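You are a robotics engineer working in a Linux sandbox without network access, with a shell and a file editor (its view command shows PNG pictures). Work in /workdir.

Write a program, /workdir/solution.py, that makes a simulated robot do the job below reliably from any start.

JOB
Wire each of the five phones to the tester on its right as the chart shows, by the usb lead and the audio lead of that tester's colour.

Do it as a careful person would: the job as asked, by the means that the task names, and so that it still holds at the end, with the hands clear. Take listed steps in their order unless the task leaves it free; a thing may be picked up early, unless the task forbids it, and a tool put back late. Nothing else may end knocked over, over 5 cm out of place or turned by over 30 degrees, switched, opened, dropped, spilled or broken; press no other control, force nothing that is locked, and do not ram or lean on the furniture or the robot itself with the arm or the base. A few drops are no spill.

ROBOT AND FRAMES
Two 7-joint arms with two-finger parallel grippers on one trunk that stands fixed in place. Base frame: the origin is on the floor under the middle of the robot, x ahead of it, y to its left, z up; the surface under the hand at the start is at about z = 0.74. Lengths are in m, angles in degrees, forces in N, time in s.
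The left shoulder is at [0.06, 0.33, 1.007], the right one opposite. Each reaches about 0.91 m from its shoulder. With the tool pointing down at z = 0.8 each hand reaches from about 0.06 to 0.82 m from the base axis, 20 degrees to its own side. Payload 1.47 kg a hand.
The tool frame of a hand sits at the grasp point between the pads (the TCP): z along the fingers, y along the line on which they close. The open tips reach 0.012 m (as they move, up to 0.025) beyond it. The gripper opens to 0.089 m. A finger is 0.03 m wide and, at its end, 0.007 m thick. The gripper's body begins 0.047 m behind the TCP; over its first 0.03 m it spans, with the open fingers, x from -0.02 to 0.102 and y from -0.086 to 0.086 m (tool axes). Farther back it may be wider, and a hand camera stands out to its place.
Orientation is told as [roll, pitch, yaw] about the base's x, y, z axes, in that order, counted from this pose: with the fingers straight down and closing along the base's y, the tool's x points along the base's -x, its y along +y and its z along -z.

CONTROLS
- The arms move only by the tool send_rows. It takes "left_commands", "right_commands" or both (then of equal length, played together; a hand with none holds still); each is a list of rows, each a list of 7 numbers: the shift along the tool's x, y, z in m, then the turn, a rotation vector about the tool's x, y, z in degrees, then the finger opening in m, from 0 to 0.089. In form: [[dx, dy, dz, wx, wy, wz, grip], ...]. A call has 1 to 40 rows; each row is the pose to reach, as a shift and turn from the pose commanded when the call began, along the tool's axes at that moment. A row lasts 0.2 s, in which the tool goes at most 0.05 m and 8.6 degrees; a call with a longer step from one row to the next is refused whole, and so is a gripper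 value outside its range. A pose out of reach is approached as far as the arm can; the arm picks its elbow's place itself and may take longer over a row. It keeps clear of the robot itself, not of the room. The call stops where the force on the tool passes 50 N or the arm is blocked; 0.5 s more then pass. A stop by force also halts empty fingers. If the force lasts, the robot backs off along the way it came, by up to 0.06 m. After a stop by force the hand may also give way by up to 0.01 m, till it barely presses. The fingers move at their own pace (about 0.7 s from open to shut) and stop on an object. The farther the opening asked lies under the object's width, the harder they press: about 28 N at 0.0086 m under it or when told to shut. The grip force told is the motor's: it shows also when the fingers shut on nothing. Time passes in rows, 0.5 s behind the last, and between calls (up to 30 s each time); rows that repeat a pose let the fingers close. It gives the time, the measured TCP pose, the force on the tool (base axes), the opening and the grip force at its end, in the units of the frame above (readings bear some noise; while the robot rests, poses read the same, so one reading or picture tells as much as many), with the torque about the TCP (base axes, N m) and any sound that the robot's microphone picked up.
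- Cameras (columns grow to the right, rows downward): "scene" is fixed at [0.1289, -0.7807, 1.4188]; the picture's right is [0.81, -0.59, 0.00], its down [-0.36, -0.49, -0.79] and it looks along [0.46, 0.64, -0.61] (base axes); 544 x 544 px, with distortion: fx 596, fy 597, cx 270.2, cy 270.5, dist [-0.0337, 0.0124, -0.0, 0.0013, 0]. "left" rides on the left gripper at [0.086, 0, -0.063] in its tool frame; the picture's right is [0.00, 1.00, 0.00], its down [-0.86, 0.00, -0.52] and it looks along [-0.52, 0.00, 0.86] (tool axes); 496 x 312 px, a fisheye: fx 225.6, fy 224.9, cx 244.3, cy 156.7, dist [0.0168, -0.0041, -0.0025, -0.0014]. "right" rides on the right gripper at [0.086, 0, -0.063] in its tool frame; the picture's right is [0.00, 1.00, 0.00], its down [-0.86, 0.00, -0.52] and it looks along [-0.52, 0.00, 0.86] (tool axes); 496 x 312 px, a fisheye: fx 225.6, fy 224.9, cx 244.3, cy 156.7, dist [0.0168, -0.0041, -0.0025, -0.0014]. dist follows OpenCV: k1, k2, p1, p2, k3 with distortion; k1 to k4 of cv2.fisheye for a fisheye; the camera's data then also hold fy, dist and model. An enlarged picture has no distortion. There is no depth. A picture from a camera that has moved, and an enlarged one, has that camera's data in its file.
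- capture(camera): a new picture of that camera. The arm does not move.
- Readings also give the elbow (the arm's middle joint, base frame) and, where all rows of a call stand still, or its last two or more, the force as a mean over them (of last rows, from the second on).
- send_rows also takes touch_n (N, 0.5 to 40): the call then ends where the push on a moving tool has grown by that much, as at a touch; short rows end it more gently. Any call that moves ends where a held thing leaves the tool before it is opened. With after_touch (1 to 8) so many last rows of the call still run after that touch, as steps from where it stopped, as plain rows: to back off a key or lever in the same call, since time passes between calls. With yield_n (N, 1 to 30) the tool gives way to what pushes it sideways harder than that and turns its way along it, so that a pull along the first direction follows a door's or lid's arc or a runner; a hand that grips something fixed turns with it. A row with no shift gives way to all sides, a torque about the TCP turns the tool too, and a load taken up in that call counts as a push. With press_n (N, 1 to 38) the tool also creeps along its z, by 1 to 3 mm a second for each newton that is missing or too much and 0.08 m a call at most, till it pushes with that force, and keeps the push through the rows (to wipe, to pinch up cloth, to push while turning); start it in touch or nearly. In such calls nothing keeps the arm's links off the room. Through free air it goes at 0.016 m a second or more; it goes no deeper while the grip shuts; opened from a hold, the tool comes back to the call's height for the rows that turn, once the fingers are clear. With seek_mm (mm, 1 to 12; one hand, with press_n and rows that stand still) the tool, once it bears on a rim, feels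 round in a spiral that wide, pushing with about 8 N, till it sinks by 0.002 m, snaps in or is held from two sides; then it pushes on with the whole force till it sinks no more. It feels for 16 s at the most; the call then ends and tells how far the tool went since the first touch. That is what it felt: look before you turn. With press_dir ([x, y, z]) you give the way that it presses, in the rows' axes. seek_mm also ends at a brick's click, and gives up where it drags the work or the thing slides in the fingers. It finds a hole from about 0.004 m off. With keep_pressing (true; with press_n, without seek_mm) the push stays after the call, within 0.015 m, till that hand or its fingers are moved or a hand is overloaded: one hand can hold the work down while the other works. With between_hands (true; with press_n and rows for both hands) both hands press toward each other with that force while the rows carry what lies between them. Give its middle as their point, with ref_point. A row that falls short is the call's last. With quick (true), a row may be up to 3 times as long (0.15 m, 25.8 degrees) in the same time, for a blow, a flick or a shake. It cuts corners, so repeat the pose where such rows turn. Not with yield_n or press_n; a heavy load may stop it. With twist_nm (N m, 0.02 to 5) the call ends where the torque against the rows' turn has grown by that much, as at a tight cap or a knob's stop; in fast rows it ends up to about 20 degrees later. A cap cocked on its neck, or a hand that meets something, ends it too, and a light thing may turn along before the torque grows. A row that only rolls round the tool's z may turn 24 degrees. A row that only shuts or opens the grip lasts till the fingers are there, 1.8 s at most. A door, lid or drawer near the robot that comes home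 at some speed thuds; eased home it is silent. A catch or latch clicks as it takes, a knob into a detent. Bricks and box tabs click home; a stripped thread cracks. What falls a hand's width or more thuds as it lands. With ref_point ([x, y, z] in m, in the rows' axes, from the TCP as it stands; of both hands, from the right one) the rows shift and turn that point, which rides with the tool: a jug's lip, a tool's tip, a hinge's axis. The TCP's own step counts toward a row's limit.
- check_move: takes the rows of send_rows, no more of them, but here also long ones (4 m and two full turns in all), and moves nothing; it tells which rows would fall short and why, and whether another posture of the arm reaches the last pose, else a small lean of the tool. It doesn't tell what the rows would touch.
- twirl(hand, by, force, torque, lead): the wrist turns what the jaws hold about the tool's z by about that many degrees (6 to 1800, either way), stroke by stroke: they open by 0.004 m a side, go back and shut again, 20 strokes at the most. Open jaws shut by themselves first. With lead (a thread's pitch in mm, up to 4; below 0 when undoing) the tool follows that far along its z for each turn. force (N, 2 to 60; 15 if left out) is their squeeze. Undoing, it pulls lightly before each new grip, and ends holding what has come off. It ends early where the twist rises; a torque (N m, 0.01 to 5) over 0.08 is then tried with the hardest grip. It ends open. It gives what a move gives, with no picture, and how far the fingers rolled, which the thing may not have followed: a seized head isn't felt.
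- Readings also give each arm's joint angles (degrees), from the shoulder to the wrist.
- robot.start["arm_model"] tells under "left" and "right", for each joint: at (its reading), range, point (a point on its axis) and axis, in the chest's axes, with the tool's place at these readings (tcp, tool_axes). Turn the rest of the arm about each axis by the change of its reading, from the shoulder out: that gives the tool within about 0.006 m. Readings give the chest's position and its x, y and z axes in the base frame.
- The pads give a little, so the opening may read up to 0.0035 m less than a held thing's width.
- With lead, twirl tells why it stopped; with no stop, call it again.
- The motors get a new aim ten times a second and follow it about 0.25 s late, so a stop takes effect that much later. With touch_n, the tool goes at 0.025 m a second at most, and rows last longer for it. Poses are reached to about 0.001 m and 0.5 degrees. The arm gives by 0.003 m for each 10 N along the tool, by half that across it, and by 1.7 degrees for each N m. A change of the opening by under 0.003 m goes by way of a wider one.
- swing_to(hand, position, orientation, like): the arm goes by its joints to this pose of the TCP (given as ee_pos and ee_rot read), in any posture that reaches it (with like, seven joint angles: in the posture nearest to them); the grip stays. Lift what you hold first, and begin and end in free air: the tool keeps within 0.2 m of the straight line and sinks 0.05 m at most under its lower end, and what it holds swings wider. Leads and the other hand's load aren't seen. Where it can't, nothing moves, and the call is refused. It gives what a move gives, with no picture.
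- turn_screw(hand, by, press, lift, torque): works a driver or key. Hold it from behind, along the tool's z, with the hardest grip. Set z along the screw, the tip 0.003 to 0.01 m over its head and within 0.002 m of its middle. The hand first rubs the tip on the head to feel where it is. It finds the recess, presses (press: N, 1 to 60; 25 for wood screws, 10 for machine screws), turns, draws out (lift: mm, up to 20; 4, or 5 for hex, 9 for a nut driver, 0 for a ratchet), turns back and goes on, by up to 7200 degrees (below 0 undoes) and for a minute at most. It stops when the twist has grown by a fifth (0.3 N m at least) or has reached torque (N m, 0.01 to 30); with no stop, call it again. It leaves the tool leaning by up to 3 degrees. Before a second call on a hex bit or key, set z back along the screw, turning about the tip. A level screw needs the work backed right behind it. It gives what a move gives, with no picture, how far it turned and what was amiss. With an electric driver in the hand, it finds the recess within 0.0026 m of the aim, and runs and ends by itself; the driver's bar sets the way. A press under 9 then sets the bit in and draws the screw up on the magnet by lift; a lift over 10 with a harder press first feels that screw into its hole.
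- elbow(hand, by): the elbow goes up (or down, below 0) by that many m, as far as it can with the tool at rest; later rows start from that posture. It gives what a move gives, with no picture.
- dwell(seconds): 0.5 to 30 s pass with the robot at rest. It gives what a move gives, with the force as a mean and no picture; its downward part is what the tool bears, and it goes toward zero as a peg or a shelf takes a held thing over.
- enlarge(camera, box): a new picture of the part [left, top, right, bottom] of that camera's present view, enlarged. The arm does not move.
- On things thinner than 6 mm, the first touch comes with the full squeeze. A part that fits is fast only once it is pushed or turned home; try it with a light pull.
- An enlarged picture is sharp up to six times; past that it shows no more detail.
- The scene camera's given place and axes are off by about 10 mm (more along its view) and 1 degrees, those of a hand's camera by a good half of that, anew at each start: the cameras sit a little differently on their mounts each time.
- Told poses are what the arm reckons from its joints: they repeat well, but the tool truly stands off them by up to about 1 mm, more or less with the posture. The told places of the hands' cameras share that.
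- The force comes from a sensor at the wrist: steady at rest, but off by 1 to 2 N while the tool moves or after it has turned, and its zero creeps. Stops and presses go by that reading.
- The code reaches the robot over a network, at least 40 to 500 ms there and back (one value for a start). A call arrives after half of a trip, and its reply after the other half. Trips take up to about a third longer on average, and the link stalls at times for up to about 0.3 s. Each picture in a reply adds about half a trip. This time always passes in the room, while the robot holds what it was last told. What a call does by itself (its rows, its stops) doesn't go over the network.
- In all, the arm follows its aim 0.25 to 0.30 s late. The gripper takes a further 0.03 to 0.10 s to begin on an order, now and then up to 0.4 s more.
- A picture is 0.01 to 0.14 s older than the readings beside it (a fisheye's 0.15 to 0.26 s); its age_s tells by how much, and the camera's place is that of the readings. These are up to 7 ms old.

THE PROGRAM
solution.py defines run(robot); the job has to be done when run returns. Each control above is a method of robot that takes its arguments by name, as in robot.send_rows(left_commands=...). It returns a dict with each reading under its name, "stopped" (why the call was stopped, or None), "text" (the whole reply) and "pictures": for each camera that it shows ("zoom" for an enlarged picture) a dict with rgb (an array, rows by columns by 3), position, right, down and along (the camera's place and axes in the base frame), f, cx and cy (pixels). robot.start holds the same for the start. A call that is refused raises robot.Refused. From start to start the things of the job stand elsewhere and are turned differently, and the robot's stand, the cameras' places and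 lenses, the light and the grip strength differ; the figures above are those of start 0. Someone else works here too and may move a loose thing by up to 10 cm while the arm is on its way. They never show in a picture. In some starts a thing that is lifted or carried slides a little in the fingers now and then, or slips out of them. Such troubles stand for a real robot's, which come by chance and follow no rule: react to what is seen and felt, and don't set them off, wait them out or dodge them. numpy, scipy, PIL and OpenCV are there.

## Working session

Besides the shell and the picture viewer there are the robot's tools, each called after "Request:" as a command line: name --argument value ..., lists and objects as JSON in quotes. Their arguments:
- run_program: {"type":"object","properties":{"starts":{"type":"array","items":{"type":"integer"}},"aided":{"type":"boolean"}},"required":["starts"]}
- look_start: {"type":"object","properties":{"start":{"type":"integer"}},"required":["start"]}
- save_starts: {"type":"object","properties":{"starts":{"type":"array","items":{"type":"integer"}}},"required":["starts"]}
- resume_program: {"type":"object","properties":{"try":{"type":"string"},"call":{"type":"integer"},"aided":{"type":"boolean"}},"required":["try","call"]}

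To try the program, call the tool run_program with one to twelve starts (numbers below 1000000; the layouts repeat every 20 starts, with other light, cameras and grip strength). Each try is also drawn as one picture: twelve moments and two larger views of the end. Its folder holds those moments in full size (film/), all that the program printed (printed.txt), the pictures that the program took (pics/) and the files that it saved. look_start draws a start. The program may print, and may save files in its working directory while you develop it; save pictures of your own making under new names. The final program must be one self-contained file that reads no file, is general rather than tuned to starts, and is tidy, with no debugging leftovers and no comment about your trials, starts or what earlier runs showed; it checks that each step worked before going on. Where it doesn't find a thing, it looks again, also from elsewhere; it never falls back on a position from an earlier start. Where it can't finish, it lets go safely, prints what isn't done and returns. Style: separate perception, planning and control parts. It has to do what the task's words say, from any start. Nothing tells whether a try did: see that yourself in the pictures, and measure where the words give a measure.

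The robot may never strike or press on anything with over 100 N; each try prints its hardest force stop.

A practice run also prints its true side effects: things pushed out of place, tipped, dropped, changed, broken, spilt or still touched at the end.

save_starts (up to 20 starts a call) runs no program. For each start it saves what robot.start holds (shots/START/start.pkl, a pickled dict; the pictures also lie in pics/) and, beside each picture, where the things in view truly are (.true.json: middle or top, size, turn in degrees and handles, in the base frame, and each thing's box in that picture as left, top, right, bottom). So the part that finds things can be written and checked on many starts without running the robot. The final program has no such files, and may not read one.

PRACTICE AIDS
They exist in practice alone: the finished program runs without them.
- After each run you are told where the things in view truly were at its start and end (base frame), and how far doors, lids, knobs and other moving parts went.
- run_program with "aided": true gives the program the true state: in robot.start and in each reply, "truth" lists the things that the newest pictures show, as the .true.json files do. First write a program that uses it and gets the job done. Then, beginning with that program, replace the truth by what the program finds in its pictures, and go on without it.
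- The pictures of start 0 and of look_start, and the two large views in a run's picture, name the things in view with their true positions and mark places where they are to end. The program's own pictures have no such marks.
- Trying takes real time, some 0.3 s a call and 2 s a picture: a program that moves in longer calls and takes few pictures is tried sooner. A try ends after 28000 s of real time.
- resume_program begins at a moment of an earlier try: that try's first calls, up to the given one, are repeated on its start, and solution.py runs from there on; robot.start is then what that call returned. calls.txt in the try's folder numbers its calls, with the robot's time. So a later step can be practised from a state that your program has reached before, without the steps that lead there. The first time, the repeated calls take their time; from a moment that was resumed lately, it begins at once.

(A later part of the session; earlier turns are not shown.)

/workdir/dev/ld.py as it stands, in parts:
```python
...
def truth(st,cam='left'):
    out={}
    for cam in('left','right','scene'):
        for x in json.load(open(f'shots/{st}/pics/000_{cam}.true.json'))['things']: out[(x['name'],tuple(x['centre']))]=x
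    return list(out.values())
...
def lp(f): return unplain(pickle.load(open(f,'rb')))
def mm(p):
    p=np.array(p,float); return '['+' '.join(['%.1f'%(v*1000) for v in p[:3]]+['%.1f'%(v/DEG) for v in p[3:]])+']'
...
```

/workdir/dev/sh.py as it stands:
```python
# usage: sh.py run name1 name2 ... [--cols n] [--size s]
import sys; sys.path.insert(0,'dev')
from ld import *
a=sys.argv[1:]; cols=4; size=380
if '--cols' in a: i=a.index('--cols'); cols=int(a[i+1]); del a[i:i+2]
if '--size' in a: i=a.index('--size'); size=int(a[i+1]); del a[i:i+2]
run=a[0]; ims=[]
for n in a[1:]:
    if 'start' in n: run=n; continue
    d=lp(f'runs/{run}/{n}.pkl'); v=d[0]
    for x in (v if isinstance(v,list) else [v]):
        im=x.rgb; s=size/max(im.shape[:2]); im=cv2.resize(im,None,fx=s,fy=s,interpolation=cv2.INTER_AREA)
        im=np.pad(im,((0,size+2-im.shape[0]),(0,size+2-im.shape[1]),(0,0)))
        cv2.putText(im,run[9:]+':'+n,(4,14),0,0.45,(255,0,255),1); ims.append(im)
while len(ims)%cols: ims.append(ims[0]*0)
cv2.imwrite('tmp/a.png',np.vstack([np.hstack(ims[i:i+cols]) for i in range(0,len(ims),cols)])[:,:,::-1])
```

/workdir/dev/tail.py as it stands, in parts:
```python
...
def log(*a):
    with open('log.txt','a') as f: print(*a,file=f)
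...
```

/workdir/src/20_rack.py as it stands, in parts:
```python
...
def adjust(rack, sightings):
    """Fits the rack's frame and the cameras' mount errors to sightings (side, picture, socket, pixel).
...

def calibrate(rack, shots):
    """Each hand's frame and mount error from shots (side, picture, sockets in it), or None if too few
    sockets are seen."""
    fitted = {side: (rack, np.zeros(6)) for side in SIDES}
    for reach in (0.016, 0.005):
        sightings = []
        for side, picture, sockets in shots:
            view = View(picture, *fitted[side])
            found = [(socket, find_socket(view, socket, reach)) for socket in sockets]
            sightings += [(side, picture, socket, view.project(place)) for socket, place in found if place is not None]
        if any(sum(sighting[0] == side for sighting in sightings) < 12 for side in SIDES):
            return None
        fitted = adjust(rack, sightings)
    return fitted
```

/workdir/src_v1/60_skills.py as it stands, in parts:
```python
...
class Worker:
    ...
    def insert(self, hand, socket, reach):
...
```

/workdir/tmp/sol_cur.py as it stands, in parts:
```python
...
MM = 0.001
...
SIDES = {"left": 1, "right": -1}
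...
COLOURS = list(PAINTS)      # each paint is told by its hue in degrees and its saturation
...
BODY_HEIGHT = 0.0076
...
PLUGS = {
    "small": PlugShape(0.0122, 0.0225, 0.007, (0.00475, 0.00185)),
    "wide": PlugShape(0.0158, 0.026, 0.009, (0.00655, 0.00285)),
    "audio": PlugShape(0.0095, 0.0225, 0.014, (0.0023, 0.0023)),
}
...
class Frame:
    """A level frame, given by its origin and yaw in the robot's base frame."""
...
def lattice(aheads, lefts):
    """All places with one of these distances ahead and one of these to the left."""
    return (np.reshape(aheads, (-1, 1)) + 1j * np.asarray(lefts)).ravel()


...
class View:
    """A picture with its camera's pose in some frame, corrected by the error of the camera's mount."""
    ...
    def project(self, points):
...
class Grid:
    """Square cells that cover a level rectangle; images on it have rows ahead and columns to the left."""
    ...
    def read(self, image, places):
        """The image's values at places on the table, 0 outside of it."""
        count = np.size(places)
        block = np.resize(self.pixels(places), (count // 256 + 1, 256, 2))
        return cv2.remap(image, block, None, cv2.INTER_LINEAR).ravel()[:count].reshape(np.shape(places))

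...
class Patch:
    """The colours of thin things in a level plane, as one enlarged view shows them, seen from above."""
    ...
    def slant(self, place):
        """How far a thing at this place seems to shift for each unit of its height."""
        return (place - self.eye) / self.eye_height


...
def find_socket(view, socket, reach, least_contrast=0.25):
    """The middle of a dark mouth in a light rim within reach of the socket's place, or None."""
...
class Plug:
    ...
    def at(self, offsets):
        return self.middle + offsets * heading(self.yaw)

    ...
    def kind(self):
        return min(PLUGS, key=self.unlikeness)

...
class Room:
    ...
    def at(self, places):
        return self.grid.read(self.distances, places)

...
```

```bash
cd /workdir; cat > dev/t_second.py <<'E'
import re,glob,sys,numpy as np
S={'usb phone':32.3,'usb tester':-26.5,'audio phone':58.4,'audio tester':-58.4}; C={'red':316,'yellow':158,'green':0,'blue':-158,'purple':-316}
for run in sorted(glob.glob('runs/%s_start*'%sys.argv[1])):
    prev=None
    for l in open(run+'/log.txt'):
        if l.startswith('saved survey'): prev=None
        m=re.match(r"close (\w+) (\w+) lead into the (\w+) was \((\S+),(\S+)\) (\S+) (.*)",l)
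        if m:
            was=complex(float(m[4]),float(m[5])); seen=[(complex(float(a),float(b)),int(c)) for a,b,c in re.findall(r"\('\((\S+?),(\S+?)\)', (\S+),",m[7])]
            s=min(seen,key=lambda x:abs(x[0]-was)) if seen else None
            if prev and s: print(run[14:],m[1][0]+m[2][0],'A moved %.0f,%.0f yaw %d'%(prev[0].real,prev[0].imag,prev[1]),'B side %.0f'%(was-prev[2]).imag,'B moved %.0f,%.0f yaw %s->%d'%((s[0]-was).real,(s[0]-was).imag,m[6],s[1]),end=' | ')
            prev=(complex(-12,C[m[1]]+S[m[2]+' '+m[3]])-was,int(m[6]),was)
    print()
E
python3 dev/t_second.py 011
```

```text
1 gu A moved 62,36 yaw -13 B side -77 B moved 1,0 yaw 7->-5 | 1 bu A moved 64,-28 yaw 11 B side 83 B moved 5,1 yaw -2->19 | 1 yu A moved 50,11 yaw 3 B side 92 B moved 3,2 yaw 2->11 | 1 ya A moved 72,-54 yaw 4 B side 88 B moved 6,-1 yaw -6->32 | 1 ra A moved 126,-14 yaw -32 B side 102 B moved 4,6 yaw -1->6 | 1 pa A moved 83,58 yaw 3 B side -102 B moved 4,2 yaw 0->-27 | 
11 ru A moved 84,-61 yaw 3 B side 71 B moved 5,-3 yaw -7->15 | 11 bu A moved 51,-36 yaw 4 B side 82 B moved 4,-3 yaw -18->5 | 11 pu A moved 55,8 yaw 3 B side 103 B moved 5,3 yaw 10->24 | 11 pa A moved 76,-58 yaw 4 B side 76 B moved 6,-1 yaw -3->29 | 11 ya A moved 57,68 yaw 1 B side -100 B moved 4,1 yaw 0->-17 | 11 ra A moved 75,-59 yaw 7 B side 96 B moved 0,2 yaw 3->7 | 11 ga A moved 101,-51 yaw 0 B side 99 B moved 8,-1 yaw 0->44 | 
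12 pu A moved 45,23 yaw -1 B side -76 B moved 2,0 yaw 4->-8 | 12 pa A moved 81,-54 yaw 0 B side 90 B moved 7,-4 yaw -1->38 | 12 bu A moved 54,9 yaw 9 B side 85 B moved 3,1 yaw -1->1 | 12 ba A moved 81,53 yaw -11 B side -77 B moved 6,2 yaw 3->-23 | 12 ru A moved 52,21 yaw 5 B side -88 B moved 4,4 yaw 9->-3 | 12 yu A moved 48,-52 yaw 11 B side 73 B moved 6,-0 yaw 1->35 | 12 gu A moved 94,1 yaw -6 B side -82 B moved 1,-2 yaw 1->-3 | 12 ra A moved 70,57 yaw -4 B side -82 B moved 5,3 yaw 3->-24 | 12 ga A moved 103,-47 yaw 4 B side 94 B moved 7,2 yaw -3->44 | 
16 ru A moved 49,-47 yaw 12 B side 74 B moved 4,-1 yaw -8->11 | 16 yu A moved 66,-51 yaw 0 B side 75 B moved 7,1 yaw 5->36 | 16 ra A moved 72,-52 yaw 1 B side 62 B moved 6,-2 yaw -16->13 | 16 gu A moved 52,8 yaw 6 B side 80 B moved 4,3 yaw -6->2 | 16 bu A moved 55,-39 yaw 7 B side 83 B moved 7,2 yaw 22->48 | 16 pa A moved 58,0 yaw -3 B side 120 B moved 0,2 yaw 10->7 | 16 ya A moved 80,-56 yaw -4 B side 90 B moved 6,-1 yaw -3->33 | 16 ga A moved 78,58 yaw -4 B side -88 B moved 6,2 yaw 4->-34 | 16 ba A moved 92,-52 yaw 4 B side 108 B moved 5,-2 yaw 8->44 | 16 pu A moved 79,-20 yaw 0 B side 90 B moved 5,-2 yaw -23->-5 | 
3 pu A moved 48,-6 yaw 12 B side 76 B moved 3,2 yaw 5->12 | 3 bu A moved 52,4 yaw 11 B side 81 B moved 3,3 yaw -2->2 | 3 ba A moved 50,-70 yaw 12 B side 84 B moved 1,0 yaw 6->12 | 3 pa A moved 62,55 yaw 5 B side -85 B moved 3,5 yaw 4->-25 | 3 ru A moved 43,-33 yaw 2 B side 89 B moved 4,-0 yaw 3->21 | 3 ra A moved 75,55 yaw -5 B side -83 B moved 6,3 yaw 1->-30 | 3 ga A moved 54,-45 yaw -1 B side 101 B moved 4,-4 yaw -3->22 | 3 ya A moved 82,56 yaw 5 B side -88 B moved 2,0 yaw 52->33 | 3 gu A moved 56,-40 yaw -7 B side 76 B moved 5,-4 yaw -13->11 | 
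7 bu A moved 48,-26 yaw 10 B side 94 B moved 1,-0 yaw 4->5 | 7 gu A moved 101,26 yaw -1 B side -95 B moved 5,0 yaw 1->-29 | 7 pu A moved 59,1 yaw 4 B side 73 B moved 1,-0 yaw -17->-14 | 7 ba A moved 57,-61 yaw -12 B side 85 B moved 3,-5 yaw -9->24 | 7 pa A moved 74,44 yaw 1 B side -96 B moved 4,2 yaw 9->-24 | 7 ya A moved 50,-90 yaw 11 B side 87 B moved 4,-4 yaw -4->26 | 7 yu A moved 60,-104 yaw 4 B side -76 B moved 8,-9 yaw 47->63 | 
```

```bash
cd /workdir; grep -n -i "force on the tool\|passed 50\|stopped" runs/011_start1/log.txt | cut -c1-220 | head -5; awk '/^    /{ if (match($0,/F \[[^]]*\]/)) {s=substr($0,RSTART+3,RLENGTH-4); split(s,a," "); if (a[1]^2+a[2]^2+a[3]^2>500) print NR": "substr($0,1,260)} }' runs/011_start1/log.txt | head; grep -h "^seat" runs/011_start*/log.txt | awk '{print}' | sed 's/ lead into the//' | awk '{m=$NF; sub("m","",m); if (m+0>0.35) print}' | head -20; for r in runs/011_start*; do ls $r/seat*.pkl 2>/dev/null | wc -l; done
```

```text
34:    r 62.2 11 [-260.6 -68.7 -14.0 0.0 0.0 -87.8] err [0.3 -0.2 13.6 0.1 0.3 0.1] F [0.7 0.1 0. ] w 16.0 [-28  20  57 143 -33  30 -35] e1.27 stopped in row 6 (right hand): the force on the tool changed by as much as wa
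48:    r 92.6 11 [-237.9 -166.4 -14.0 0.0 0.0 -81.0] err [0.0 1.0 13.4 -0.3 0.3 -0.1] F [-0.2  0.2  0.3] w 15.3 [ -97  -15  120  148   28   28 -101] e1.28 stopped in row 6 (right hand): the force on the tool changed by a
63:    r 123.2 6 [-80.4 -1.8 -4.0 0.0 0.0 -13.8] err [0.2 -0.1 3.4 -0.3 -0.1 -0.2] F [ 0.  -0.5  1.1] w 20.9 [ -17   59   61   96  -58   62 -104] e1.14 stopped in row 6 (right hand): the force on the tool changed by as m
76:    r 141.6 6 [-60.4 -79.0 -4.0 0.0 0.0 -5.0] err [0.7 0.7 3.2 0.0 -0.1 0.0] F [ 0.1 -0.2  0.8] w 25.2 [ -27   58   62  100  -58   61 -120] e1.14 stopped in row 6 (right hand): the force on the tool changed by as much
94:    r 169.9 11 [-206.6 -257.6 -14.0 0.0 0.0 -37.1] err [0.4 -0.5 13.3 -0.1 -0.2 -0.5] F [ 0.1 -0.2  0. ] w 12.7 [ -72   32   72  143  -52   39 -100] e1.25 stopped in row 6 (right hand): the force on the tool changed b
seat green usb tester (18.2,-0.1) yaw 0.7 23.0x6.7 m1.03
seat green usb phone (140.5,1.9) yaw 0.9 23.0x12.0 m1.22
seat green usb tester (14.8,-0.2) yaw 0.8 23.0x9.9 m0.91
seat green usb phone (108.9,1.1) yaw 0.7 23.0x12.0 m1.21
seat red audio phone (0.7,0.2) yaw -0.1 8.2x-1.1 m1.32
seat red audio tester (-0.6,-0.0) yaw 0.8 23.0x8.1 m0.36
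seat red audio phone (1.5,0.0) yaw 3.0 8.9x-1.2 m1.30
seat purple usb tester (30.1,0.0) yaw -0.1 23.0x12.0 m1.20
seat purple usb tester (15.6,-0.1) yaw 2.2 23.0x8.4 m0.95
seat yellow audio phone (134.3,1.9) yaw 0.9 23.0x12.0 m1.22
seat yellow audio phone (0.9,0.0) yaw 3.3 8.9x-1.0 m1.30
seat red usb phone (1.2,-0.0) yaw 2.0 9.0x-0.7 m1.29
seat red usb tester (17.1,-0.1) yaw 0.8 23.0x7.7 m0.99
seat red usb phone (144.2,1.7) yaw 0.7 23.0x12.0 m1.22
seat red usb tester (14.3,-0.2) yaw 0.8 23.0x10.3 m0.88
seat green usb tester (20.7,-0.5) yaw 1.3 23.0x5.4 m0.94
seat green usb tester (14.1,-0.4) yaw 3.0 23.0x10.0 m0.81
7
5
11
6
6
7
```

```bash
cd /workdir; grep -n "^    " runs/011_start1/log.txt | grep "stopped" | grep -v "changed by as much" | cut -c1-260 | head; grep -n -i "nozzle\|hardest\|side eff" runs/011_start1/printed.txt | cut -c1-300 | head -5; grep -n "^seat\|^saved seat" runs/011_start3/log.txt | sed 's/ lead into the//' | head -24
```

```text
460:    r 845.2 1 [-28.0 -256.5 31.7 -0.3 0.1 -0.1] err [5.9 -0.1 3.2 0.2 4.3 0.2] F [-0.8  0.3  0.4] w 9.7 [ -48   68   76   93  -65   80 -142] e1.10 stopped in row 1 (right hand): it sank and bears again, or is held from two sides; the commanded pose is now 
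1171:    l 1983.7 22 [-110.0 315.9 187.5 0.0 0.0 -0.0] err [6.2 -8.0 -25.5 -1.3 -1.2 60.5] F [ 10.3  -3.8 -15.3] w 1.5 [-60  15  72 117 -17  58 -99] e1.29 stopped in row 15 (left hand): the force on the tool passed its limit at 50 N (the readings are from afte
1289:    r 2139.6 1 [-20.4 -25.1 33.0 0.0 -0.2 -0.2] err [0.2 -0.1 2.3 0.5 5.7 0.0] F [-1.2  0.4  0.7] w 16.0 [ -11   62   58   75  -48   74 -132] e1.12 stopped in row 1 (right hand): it sank and bears again, or is held from two sides; the commanded pose is no
984:saved seat 1 wall 3395
985:seat red usb phone (-0.4,0.0) yaw 0.4 23.0x12.2 m0.13
986:seat red usb tester (-0.3,-0.3) yaw -1.0 23.2x15.7 m0.23
987:seat red audio tester (0.3,-0.2) yaw -1.2 23.0x9.1 m0.32
988:seat red audio phone (0.2,0.2) yaw 0.1 23.0x8.9 m0.16
990:saved seat 2 wall 3398
991:seat yellow audio phone (134.3,1.9) yaw 0.9 23.0x12.0 m1.22
992:seat yellow usb phone (-0.8,-0.3) yaw -0.5 23.0x12.4 m0.13
994:saved seat 3 wall 3404
995:seat yellow audio phone (0.9,0.0) yaw 3.3 8.9x-1.0 m1.30
998:saved seat 4 wall 3409
999:seat green audio phone (0.6,-0.2) yaw 0.4 23.0x8.7 m0.16
1000:seat green usb tester (0.2,-0.0) yaw -1.0 23.0x15.6 m0.22
1001:seat green usb phone (0.2,0.3) yaw 0.6 23.0x12.1 m0.14
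1002:seat green audio tester (0.6,-0.2) yaw -0.8 23.0x9.0 m0.32
1004:saved seat 5 wall 3413
1005:seat blue usb tester (-0.2,0.1) yaw -0.9 23.6x15.6 m0.23
1006:seat blue audio phone (0.1,-0.3) yaw 0.5 23.0x8.9 m0.15
1007:seat blue usb phone (-0.6,0.2) yaw 0.7 23.0x12.2 m0.13
1008:seat blue audio tester (0.3,-0.1) yaw -0.7 23.0x9.1 m0.33
1010:saved seat 6 wall 3418
1011:seat purple audio tester (0.1,0.1) yaw -0.8 23.0x9.0 m0.33
1012:seat purple usb tester (-0.2,0.2) yaw -0.7 23.5x15.7 m0.24
1013:seat purple audio phone (0.1,-0.0) yaw 0.7 23.0x8.9 m0.15
```

```bash
cd /workdir; sed -n 1163,1176p runs/011_start1/log.txt | cut -c1-200; python3 dev/sh.py 011_start3 seat01 seat02 seat03 011_start1 seat01 seat02 seat03 --cols 3 --size 520
```

```text
leads [('ru', [('(-53.6,319.6)', -47)], False)]
offers [(44.9, 'ru')]
    l 1972.6 16 [-157.0 301.9 75.0 0.0 0.0 99.2] err [-0.6 0.9 0.3 0.1 0.0 -0.1] F [-0.5 -0.9  0.1] w 60.1 [-57  13  66 133 -18  43 -59] e1.29   
saved close 80 wall 4134
relay ('red', 'usb') 1 hang 150 grasp (-157.0,301.9) 99 last 0 open 14.0 shift (-0.5,2.5) landing (-80.0,315.9)
    l 1975.5 8 [-157.5 304.4 6.0 0.0 0.0 99.2] err [0.3 0.3 0.1 0.0 0.0 -0.1] F [-0.7 -0.9 -0.5] w 14.4 [-44  24  51 134 -33  36 -48] e1.26   
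    l 1977.3 11 [-157.5 304.4 -14.0 0.0 0.0 99.2] err [0.5 0.3 15.4 0.1 -0.1 -0.2] F [0.2 0.2 1.8] w 14.4 [-43  25  50 133 -34  35 -47] e1.26 stopped in row 5 (left hand): the force on the tool change
    l 1979.2 2 [-157.0 304.7 1.4 0.1 -0.1 99.0] err [-0.1 0.0 0.1 0.0 0.0 0.0] F [0.2 0.  0.5] w 2.0 [-43  25  50 133 -34  35 -47] e1.26   
    l 1983.7 22 [-110.0 315.9 187.5 0.0 0.0 -0.0] err [6.2 -8.0 -25.5 -1.3 -1.2 60.5] F [ 10.3  -3.8 -15.3] w 1.5 [-60  15  72 117 -17  58 -99] e1.29 stopped in row 15 (left hand): the force on the to
SETBACK ('red', 'usb') the lead slipped
    l 1987.5 15 [-103.8 307.9 5.0 -1.3 -1.2 60.5] err [-1.2 0.5 3.5 0.5 0.4 -0.3] F [0.  0.3 1.3] w 1.3 [-41  32  50 123 -39  41 -85] e1.24   
    l 1989.5 5 [-103.8 307.9 75.0 -1.3 -1.2 60.5] err [-0.8 0.1 4.2 0.4 0.3 -0.3] F [0.5 0.1 0.4] w 6.9 [-50  24  61 122 -30  48 -91] e1.26   
    l 1992.5 11 [-140.0 240.0 280.0 0.0 15.0 0.0] err [0.6 1.6 4.4 0.1 0.5 -0.2] F [ 0.2 -0.3  0.3] w 88.8 [ -42   32   77   84  -22  101 -145] e1.25   
    r 1992.5 11 [-140.0 -240.0 280.0 0.0 15.0 0.0] err [0.2 -0.2 -0.1 -0.2 -0.1 -0.2] F [ 0.3 -0.1 -0.2] w 88.8 [ -58   37   89   89  -30  103 -149] e1.24   
```

View /workdir/tmp/a.png

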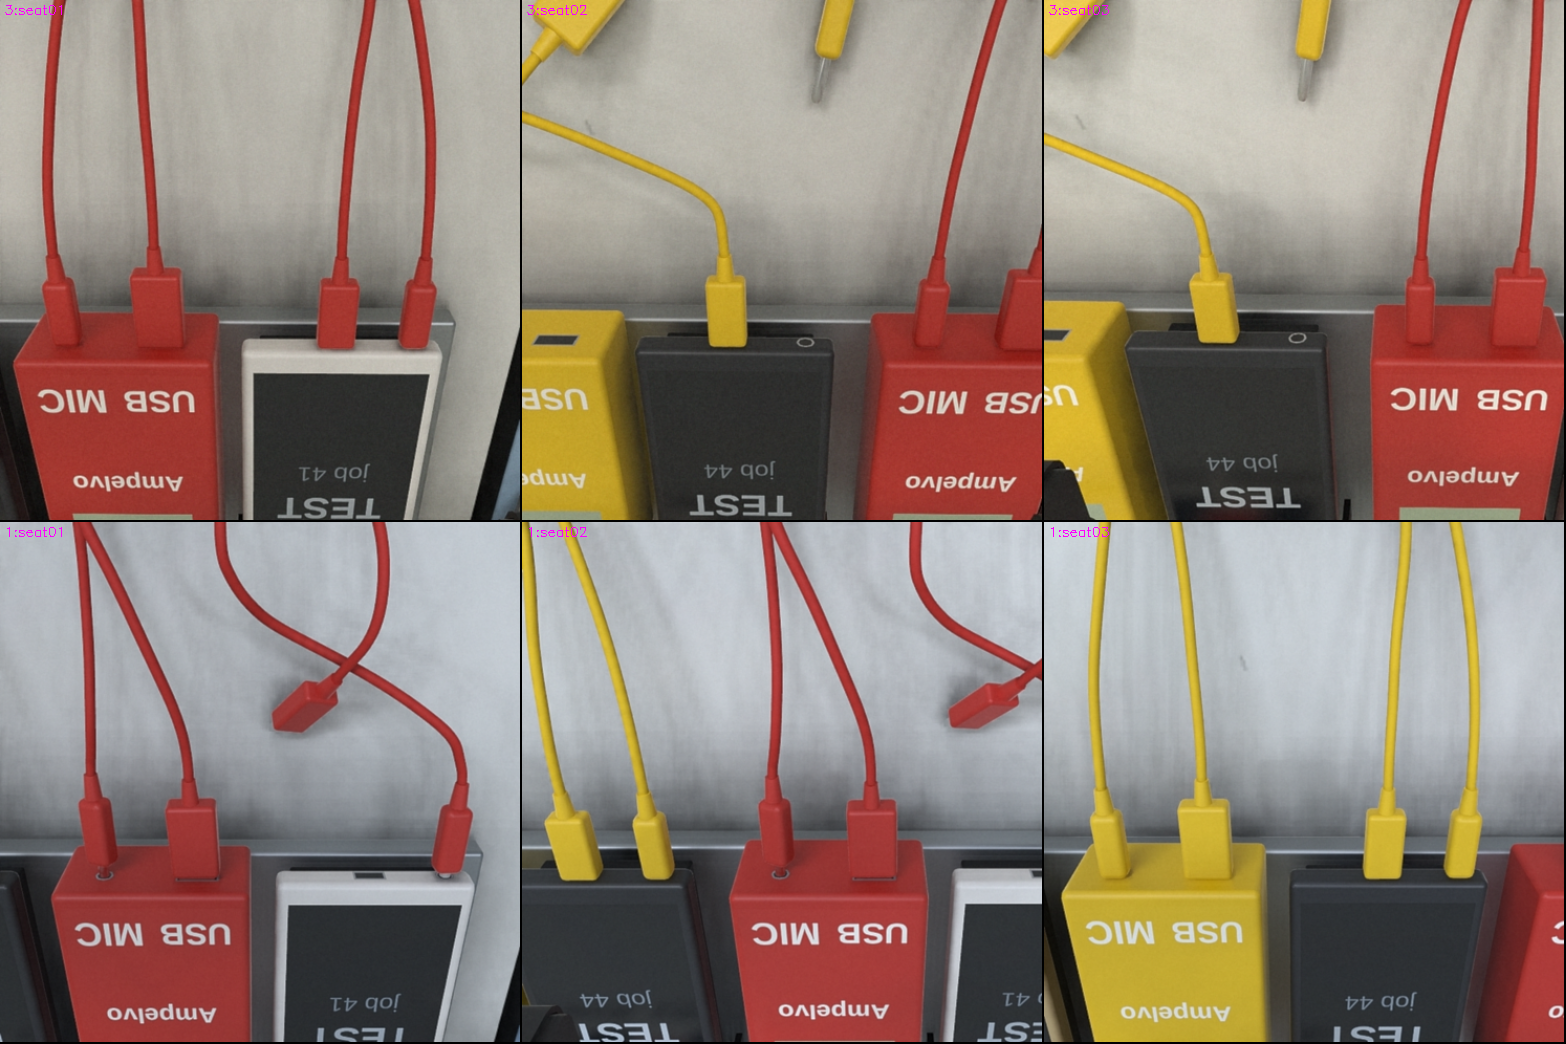

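```bash
cd /workdir; grep -h "^rack\|^cal" runs/011_start*/log.txt | sed 's/array//g; s/np.float64//g' | cut -c1-260; cat dev/t_cal.py | head -30; python3 - <<'E'
import sys; sys.path.insert(0,'dev')
from ld import *
rack,shots,f=lp('runs/011_start12/cal01.pkl')
ims=[]
for side,p,socks in shots:
    v=View(p,rack,np.zeros(6)); im=p['rgb'].copy()
    for s in socks:
        q=v.project(s.point); cv2.circle(im,tuple(int(x) for x in q),6,(255,0,255),2)
    s=390/max(im.shape[:2]); im=cv2.resize(im,None,fx=s,fy=s,interpolation=cv2.INTER_AREA); ims.append(np.pad(im,((0,392-im.shape[0]),(0,392-im.shape[1]),(0,0)))[:260])
cv2.imwrite('tmp/a.png',np.vstack([np.hstack(ims[i:i+4]) for i in range(0,16,4)])[:,:,::-1])
E
```

```text
rack (Frame(origin=([ 0.6629, -0.0555,  0.74  ]), yaw=(-0.0046439404199487555)), ['red', 'yellow', 'green', 'blue', 'purple'])
cal [(([ 0.6515, -0.0427,  0.7407]), (0.01), ([ 0.0027, -0.0063, -0.0003,  0.0098,  0.0091, -0.    ])), (([ 0.6511, -0.0422,  0.7401]), (0.01), ([ 0.0001,  0.0014, -0.0024,  0.0049, -0.0012, -0.0016]))]
rack (Frame(origin=([ 0.5522, -0.0429,  0.74  ]), yaw=(-0.011033082304124697)), ['red', 'yellow', 'green', 'blue', 'purple'])
cal [(([ 0.5519, -0.042 ,  0.7405]), (-0.05), ([ 0.0058, -0.0024, -0.0011, -0.0007, -0.0039, -0.005 ])), (([ 0.552 , -0.042 ,  0.7407]), (-0.05), ([-0.0002, -0.0008,  0.0075,  0.0006,  0.0013,  0.001 ]))]
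rack (Frame(origin=([ 0.6988, -0.0177,  0.74  ]), yaw=(0.0024783556774805593)), ['red', 'yellow', 'green', 'blue', 'purple'])
cal None
rack (Frame(origin=([ 0.6979, -0.0093,  0.74  ]), yaw=(-0.007892305951384238)), ['red', 'yellow', 'green', 'blue', 'purple'])
cal [(([0.7014, 0.0082, 0.7413]), (0.1), ([ 0.007 , -0.0023,  0.0177, -0.0032,  0.0009, -0.0007])), (([0.7008, 0.0091, 0.7409]), (0.1), ([ 0.008 ,  0.0038, -0.0163, -0.0023,  0.0042,  0.0033]))]
rack (Frame(origin=([ 0.5491, -0.0973,  0.74  ]), yaw=(-0.004766943508508481)), ['red', 'yellow', 'green', 'blue', 'purple'])
cal [(([ 0.551 , -0.0929,  0.7405]), (-0.04), ([ 0.0006, -0.0033,  0.0005, -0.001 ,  0.0051, -0.008 ])), (([ 0.5506, -0.093 ,  0.74  ]), (-0.04), ([-0.0025, -0.0009, -0.0038, -0.0006,  0.001 ,  0.0045]))]
rack (Frame(origin=([ 0.5536, -0.1489,  0.74  ]), yaw=(-0.0081450646248995)), ['red', 'yellow', 'green', 'blue', 'purple'])
cal [(([ 0.552 , -0.1426,  0.7407]), (0.1), ([ 0.0056, -0.0044,  0.0004, -0.0043,  0.0012, -0.0089])), (([ 0.5516, -0.1429,  0.7405]), (0.1), ([-0.0014, -0.0021, -0.0062,  0.0032,  0.0031, -0.0096]))]
rack (Frame(origin=([ 0.6545, -0.0931,  0.74  ]), yaw=(-0.010219763659184089)), ['red', 'yellow', 'green', 'blue', 'purple'])
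cal [(([ 0.651 , -0.0921,  0.7404]), (-0.01), ([ 0.0085, -0.0001, -0.0022, -0.001 , -0.0005, -0.0032])), (([ 0.6517, -0.0923,  0.7403]), (-0.01), ([-0.0012, -0.0014,  0.0029,  0.0082, -0.0018,  0.0019]))]
import sys; sys.path.insert(0,'dev')
from ld import *
import pickle,time
for st in (2,7,19):
    D=pickle.load(open(f'runs/009_start{st}/data.pkl','rb'))
    rack=find_rack([View(p) for p in D['first']]); print(st,rack)
    racks={s:rack for s in SIDES}; mounts={s:np.zeros(6) for s in SIDES}
    for reach in (0.016,0.005,0.003):
        S=[]; t=time.time()
        for side,i,pic in D['cal']:
            v=View(pic,mounts[side]); r=racks[side]; c=r.colours[i]; row=[]
            for n,sh in SOCKETS.items():
                g=r.socket(c,n); f=find_socket(v,r,g,sh,reach)
                if f is not None:
                    S.append(Sighting(side,pic,c,n,v.project(f[0]))); row.append('%5.1f %5.1f (%.2f)'%(*(r.from_base(f[0])-r.from_base(g))[1:]*1000,f[1]))
                else: row.append('        --        ')
            if st==2 or reach==0.003: print(side[0],i,' | '.join(row))
        racks,mounts=adjust(rack,S,{s:0.74 for s in SIDES})
        print(len(S),time.time()-t); 
        for s in SIDES: print(racks[s].origin,racks[s].yaw/DEG,mounts[s][:3]*1000,mounts[s][3:]/DEG)
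    pickle.dump((racks,mounts),open(f'tmp/cal{st}.pkl','wb'))
```

View /workdir/tmp/a.png

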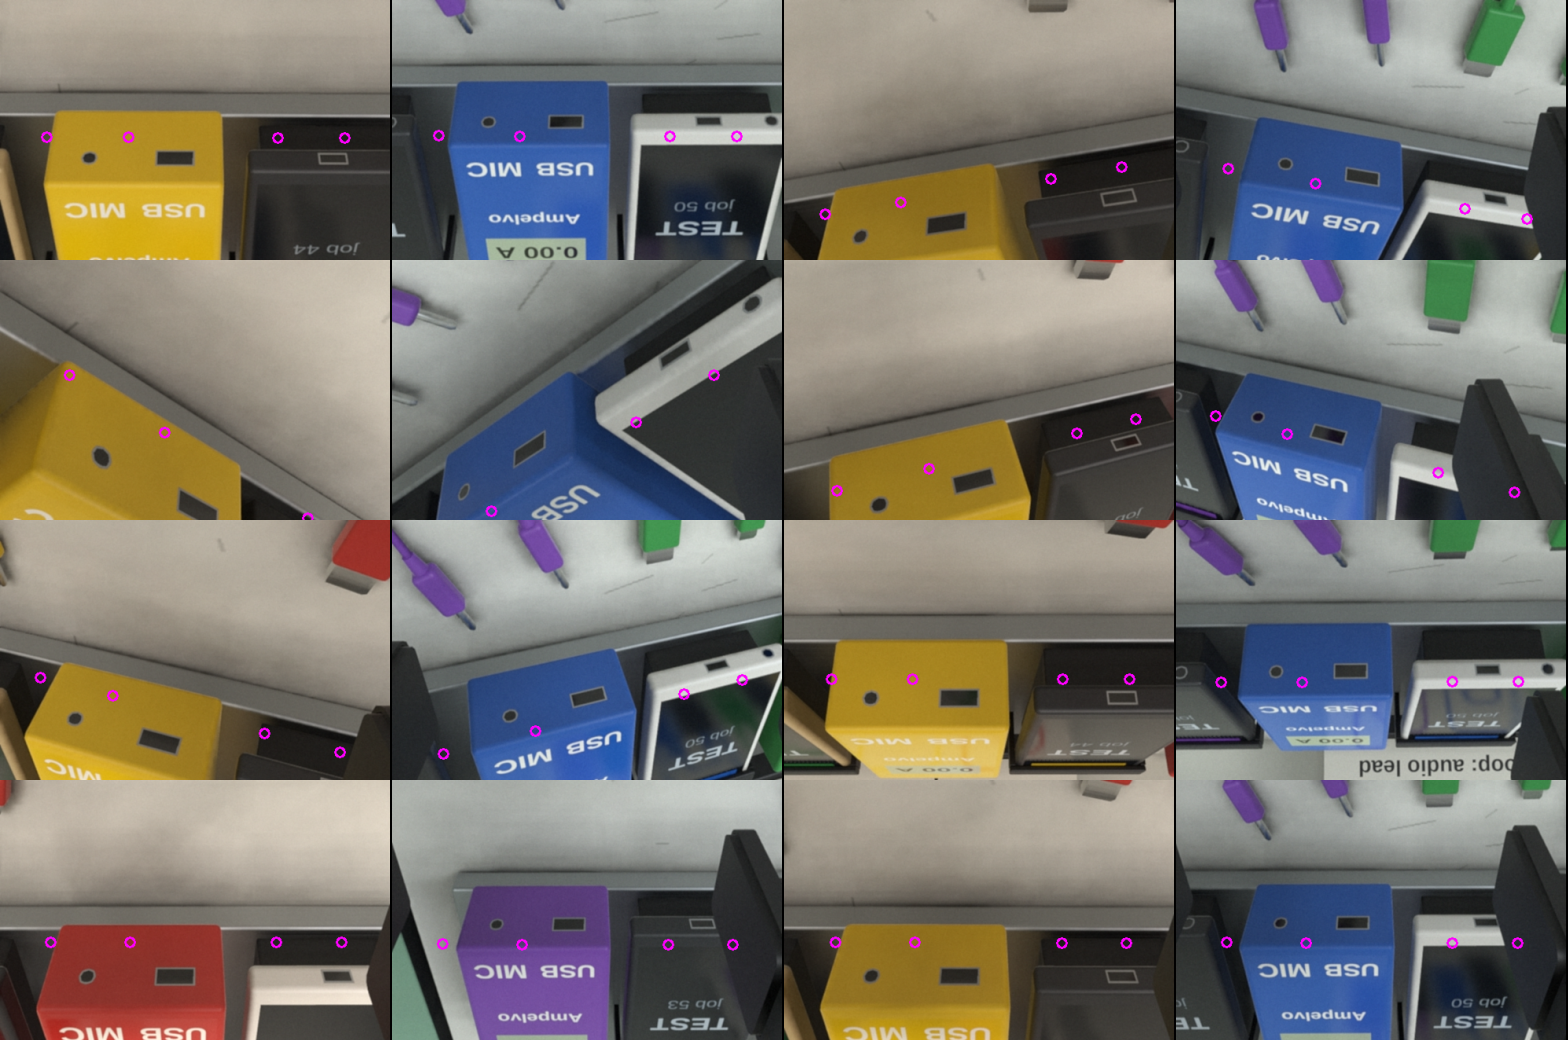

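```bash
cd /workdir; python3 - <<'E'
import sys; sys.path.insert(0,'dev')
from ld import *
rack,shots,f=lp('runs/011_start12/cal02.pkl')
for side,p,socks in shots:
    v=View(p,*f[side]); print(side[0],[ (lambda q:None if q is None else mm(q-s.point))(find_socket(v,s,0.005)) for s in socks])
print([ (t['name'],t['centre']) for t in truth(12) if 'tester' in t['name'] or 'rack' in t['name']][:8])
E
python3 dev/sh.py 011_start12 held02 held06 held07 held10 held12 held15 held21 held23
```

```text
l ['[0.0 0.3 -0.0]', '[0.0 0.1 -0.0]', '[0.0 0.2 0.0]', '[0.0 0.0 0.0]']
r ['[0.0 0.0 -0.0]', '[0.0 -0.1 0.1]', '[0.0 -0.1 -0.1]', '[0.0 -0.1 0.2]']
l ['[0.0 0.1 -0.0]', '[0.0 -0.0 0.1]', None, '[0.0 0.0 0.1]']
r ['[0.0 -0.1 0.2]', '[0.0 -0.1 0.2]', None, '[0.0 0.0 0.2]']
l ['[0.0 0.0 -0.4]', '[0.0 -0.0 -0.4]', None, '[0.0 -0.1 -0.3]']
r ['[0.0 -0.1 -0.1]', '[0.0 -0.1 -0.1]', '[0.0 -0.3 -0.2]', '[0.0 -0.0 -0.0]']
l ['[0.0 0.1 -0.3]', '[0.0 -0.1 -0.2]', None, '[0.0 -0.1 -0.1]']
r [None, '[0.0 -0.1 0.2]', None, '[0.0 -0.0 0.2]']
l ['[0.0 0.1 0.1]', '[0.0 -0.0 0.1]', None, '[0.0 -0.0 0.2]']
r ['[0.0 0.1 -0.1]', '[0.0 0.1 -0.1]', '[0.0 -0.0 -0.2]', '[0.0 0.2 -0.1]']
l ['[0.0 0.2 0.2]', '[0.0 0.2 0.2]', None, '[0.0 0.3 0.3]']
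r ['[0.0 0.3 -0.1]', '[0.0 0.1 -0.1]', '[0.0 0.1 -0.1]', '[0.0 0.2 -0.1]']
l ['[0.0 0.2 -0.1]', '[0.0 0.1 -0.0]', None, '[0.0 0.1 -0.0]']
r ['[0.0 0.1 0.0]', '[0.0 0.0 0.0]', None, '[0.0 0.1 0.0]']
l ['[0.0 -0.1 0.1]', '[0.0 -0.2 0.2]', None, '[0.0 -0.2 0.3]']
r ['[0.0 0.1 0.0]', '[0.0 -0.0 0.0]', None, '[0.0 0.0 -0.0]']
[]
```

View /workdir/tmp/a.png

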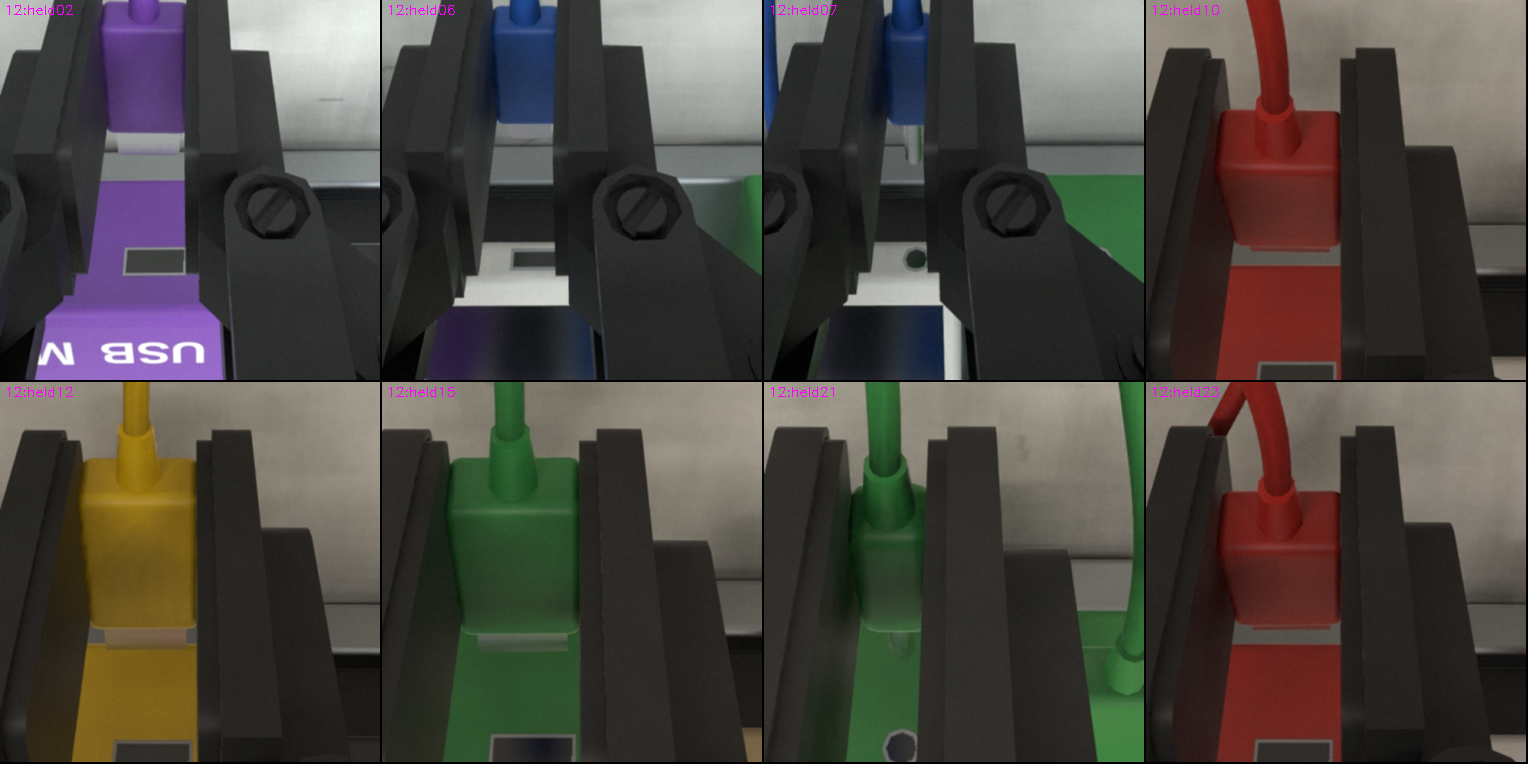

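```bash
cd /workdir; rm -rf src_v2; cp -r src src_v2; python3 - <<'E'
import re
s=open('src/20_rack.py').read()
a=s.index('def calibrate(')
s=s[:a]+'''def calibrate(rack, shots):
    """Each hand's frame and mount error from shots (side, picture, sockets in it), or None if too few
    sockets are seen. The wide sockets, which are like nothing else, are sought first and farthest."""
    fitted = {side: (rack, np.zeros(6)) for side in SIDES}
    for kinds, reach, least in ((["wide"], 0.04, 5), (PLUGS, 0.01, 12), (PLUGS, 0.003, 12)):
        sightings = []
        for side, picture, sockets in shots:
            view = View(picture, *fitted[side])
            found = [(socket, find_socket(view, socket, reach)) for socket in sockets if socket.kind in kinds]
            sightings += [(side, picture, socket, view.project(place)) for socket, place in found if place is not None]
        if any(sum(sighting[0] == side for sighting in sightings) < least for side in SIDES):
            return None
        fitted = adjust(rack, sightings)
    return fitted


'''
open('src/20_rack.py','w').write(s)
E
cat > dev/t_cal2.py <<'E'
import sys; sys.path.insert(0,'dev')
from ld import *
import time
rng=np.random.default_rng(0)
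for f in sorted(glob.glob('runs/%s_start*/cal*.pkl'%sys.argv[1])):
    rack,shots,old=lp(f); out=[]
    for k in range(4):
        r=rack if k==0 else Frame(rack.origin+[rng.uniform(-.008,.008),rng.uniform(-.014,.014),0],rack.yaw+rng.uniform(-.01,.01))
        t=time.time(); new=calibrate(r,shots)
        if k==0: ref=new; out.append(new and ' '.join(mm(np.r_[new[s][1][:3]]) for s in SIDES)+mm(new['left'][0].origin)+' %.1fs'%(time.time()-t)); out.append(old and new and '%.2f'%max(abs(np.r_[new[s][0].origin-old[s][0].origin,new[s][1][:3]-old[s][1][:3]]).max()*1e3 for s in SIDES))
        else: out.append(new and ref and '%.2f'%max(abs(np.r_[new[s][0].origin-ref[s][0].origin,new[s][1][:3]-ref[s][1][:3]]).max()*1e3 for s in SIDES))
    print(f[9:],out)
E
python3 dev/t_cal2.py 011
cat > dev/t_sleeve.py <<'E'
import sys; sys.path.insert(0,'dev')
from ld import *
for run in sorted(glob.glob('runs/%s_start*'%sys.argv[1])):
    res={}
    for f in sorted(glob.glob(run+'/held*.pkl')):
        v,held,sock,front=lp(f)
        g=Grid(held.at(-0.03-0.02j).real+1j*(front[1]-0.015),complex(held.middle.real+0.02,front[1]+0.015),0.2*MM)
        p=Patch(v,g,front[2]); own=p.strengths[COLOURS.index(sock.colour)]
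        rear=held.middle.real-held.length/2-abs(p.slant(held.middle).real)*BODY_HEIGHT/3
        lefts=np.arange(-5,5.01,0.2)*MM; pl=complex(rear,front[1])+lattice([-0.001,-0.002,-0.003,-0.004],lefts)
        w=np.clip(g.read(own,pl).reshape(4,-1).mean(0)-0.2,0,None)
        res.setdefault(round(float((v.position-front)[1])*1e3),[]).append('%s%.1f/%.1f'%(sock.kind[0],(w@lefts)/w.sum()*1e3,(held.middle.imag-front[1])*1e3))
    for k,r in sorted(res.items()): print(run[14:],'cam',k,*r)
E
python3 dev/t_sleeve.py 011
```

```text
start1/cal01.pkl ['[2.7 -6.3 -0.3] [0.2 1.3 -2.3][651.5 -42.7 740.7] 5.4s', '0.13', '0.00', '0.00', '0.00']
start11/cal01.pkl ['[5.8 -2.4 -1.1] [-0.2 -0.8 7.5][551.9 -42.0 740.5] 5.4s', '0.00', '0.00', '0.00', '0.00']
start12/cal01.pkl [None, None, None, None, None]
start12/cal02.pkl [None, None, None, None, None]
start16/cal01.pkl ['[0.6 -3.3 0.5] [-2.5 -0.9 -3.8][551.0 -92.9 740.5] 4.9s', '0.01', '0.00', None, '0.00']
start3/cal01.pkl ['[5.6 -4.4 0.4] [-1.4 -2.1 -6.2][552.1 -142.6 740.7] 5.3s', '0.01', '0.00', None, None]
start7/cal01.pkl ['[8.5 -0.1 -2.2] [-1.2 -1.4 2.9][651.0 -92.1 740.4] 5.9s', '0.00', '0.00', '0.00', '0.00']
1 cam -1 s-0.5/-0.6 w-0.7/-0.7 s-0.8/-0.6 w-0.6/-0.8 a-0.8/-0.8 a-0.7/-0.7 a-1.0/-1.0 a-1.0/-1.0 w-0.6/-0.5
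1 cam 0 w-0.5/-0.6 a-0.5/-0.5 a-0.7/-0.8
1 cam 2 w-0.6/-0.7 s-0.3/-0.6 a-0.3/-0.9 w-0.3/-0.4 a-0.7/-1.0
1 cam 3 a-0.3/-0.8 a-0.3/-0.7 a-0.3/-0.7
11 cam 0 s1.1/1.2 s1.0/1.3 a0.8/0.9 a1.1/1.4 a1.0/1.2 w0.8/1.0
11 cam 1 w1.2/1.4 w0.9/1.0 a0.9/1.1 a0.9/1.0 a1.1/1.3
11 cam 6 w1.5/0.1 s0.5/-0.0 a0.1/-0.5 a0.2/-0.4 a0.7/-0.2 a0.2/-0.5 a0.3/-0.4 w0.5/-0.0 s-1.6/-1.2
11 cam 7 a0.6/-0.4
12 cam 6 s-0.2/-0.7 w-1.0/-1.5
12 cam 7 s0.2/-0.7 w-1.0/-1.3 w-1.1/-1.2 w-0.1/-0.8 s0.1/-1.2 w-0.0/-0.6 a-0.1/-1.5 a0.0/-1.8 a0.2/-1.3 a-0.4/-1.7 a0.2/-1.3 a-0.2/-1.3 a-0.0/-0.8 a0.0/-1.5
12 cam 8 a-0.2/-1.7
12 cam 9 s0.4/-1.0 wnan/-0.8 a0.4/-1.1 wnan/-0.6 s0.4/-0.9 a0.2/-1.4
12 cam 10 a0.1/-1.7
16 cam -4 s-0.7/-0.4 w-0.9/-0.6 s-0.8/-0.5 a-0.4/0.2 w-0.7/-0.6
16 cam -3 w-0.6/-0.5 a-0.6/-0.3 a-0.8/-0.5 a-0.2/0.3 a-0.3/-0.1 a-0.5/-0.4 a-0.8/-0.6
16 cam -1 w-0.6/-0.6 s-0.1/-0.0 a-0.6/-0.6
16 cam 0 s-0.3/-0.2 a-0.2/-0.3 a-0.2/-0.4 a-0.3/-0.2
16 cam 1 w0.2/-0.0
3 cam -3 a-0.5/-0.1 a-0.6/-0.1 a-0.6/-0.3
3 cam -2 w-0.7/-0.6 s-0.6/-0.3 w-0.4/-0.3 s-0.4/-0.1 a-0.4/-0.2 a-0.6/-0.5 a-0.5/-0.2
3 cam -1 w-0.2/-0.1 s-0.7/-0.6
3 cam 5 w-1.4/-0.4 s-0.2/-0.6 a-0.2/-1.0 a-0.1/-0.8 s-0.0/-0.8 a-0.2/-1.0
7 cam -1 w0.4/0.7 s0.4/0.8 w0.5/0.7 s0.5/0.7 a0.4/0.8 a0.6/0.9 a0.7/1.0 a0.2/0.5
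7 cam 0 s0.7/0.8 w1.0/1.0 a0.9/1.2 a0.7/0.8
7 cam 7 a-0.1/-1.6
7 cam 8 a-0.3/-1.6 w-0.1/-0.6 w0.3/-0.4 s-0.2/-0.8
7 cam 9 s0.3/-0.5 a0.6/-1.0 s-1.3/-1.7/workdir/dev/t_sleeve.py:12: RuntimeWarning: invalid value encountered in scalar divide
  res.setdefault(round(float((v.position-front)[1])*1e3),[]).append('%s%.1f/%.1f'%(sock.kind[0],(w@lefts)/w.sum()*1e3,(held.middle.imag-front[1])*1e3))
```

```bash
cd /workdir; python3 - <<'E'
import sys; sys.path.insert(0,'dev')
from ld import *
for f in ('011_start12/cal02','011_start3/cal01'):
  rack,shots,old=lp(f'runs/{f}.pkl'); rack=Frame(rack.origin+[0,-0.008,0],rack.yaw)
  for side,p,socks in shots:
    v=View(p,rack,np.zeros(6)); s=[s for s in socks if s.kind=='wide'][0]; q=find_socket(v,s,0.04)
    print(side[0],q is not None and mm(q-s.point),q is not None and np.round(v.project(q)-View(p,*old[side]).project(s.point)),end=' | ')
  print()
E
```

```text
l [0.0 17.6 9.0] [ 0. -0.] | r False False | l [0.0 17.8 10.8] [-0.  0.] | r False False | l [0.0 13.4 16.7] [ 0. -2.] | r False False | l [0.0 14.0 8.1] [-0. -1.] | r False False | l [0.0 21.5 12.7] [-0.  0.] | r False False | l [0.0 17.3 7.1] [1. 1.] | r False False | l [0.0 17.8 12.7] [ 0. -0.] | r False False | l [0.0 17.5 13.8] [-1.  1.] | r False False | 
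l [0.0 7.5 1.6] [ 0. -1.] | r [0.0 14.0 2.7] [-0.  0.] | l [0.0 6.4 1.2] [ 0. -0.] | r [0.0 15.1 0.8] [ 1. -0.] | l [0.0 9.0 6.2] [-0.  0.] | r [0.0 14.2 0.9] [-0. -0.] | l [0.0 7.5 0.9] [-0.  1.] | r [0.0 14.3 1.2] [-1. -1.] | l [0.0 8.5 4.6] [-0.  0.] | r [0.0 14.9 1.1] [-1. -0.] | l [0.0 7.7 3.2] [-0. -0.] | r [0.0 15.1 2.2] [0. 0.] | l [0.0 7.4 1.2] [ 0. -1.] | r [0.0 14.9 1.6] [-0.  0.] | l [0.0 7.6 2.2] [-0. -1.] | r [0.0 14.8 0.4] [1. 0.] | 
```

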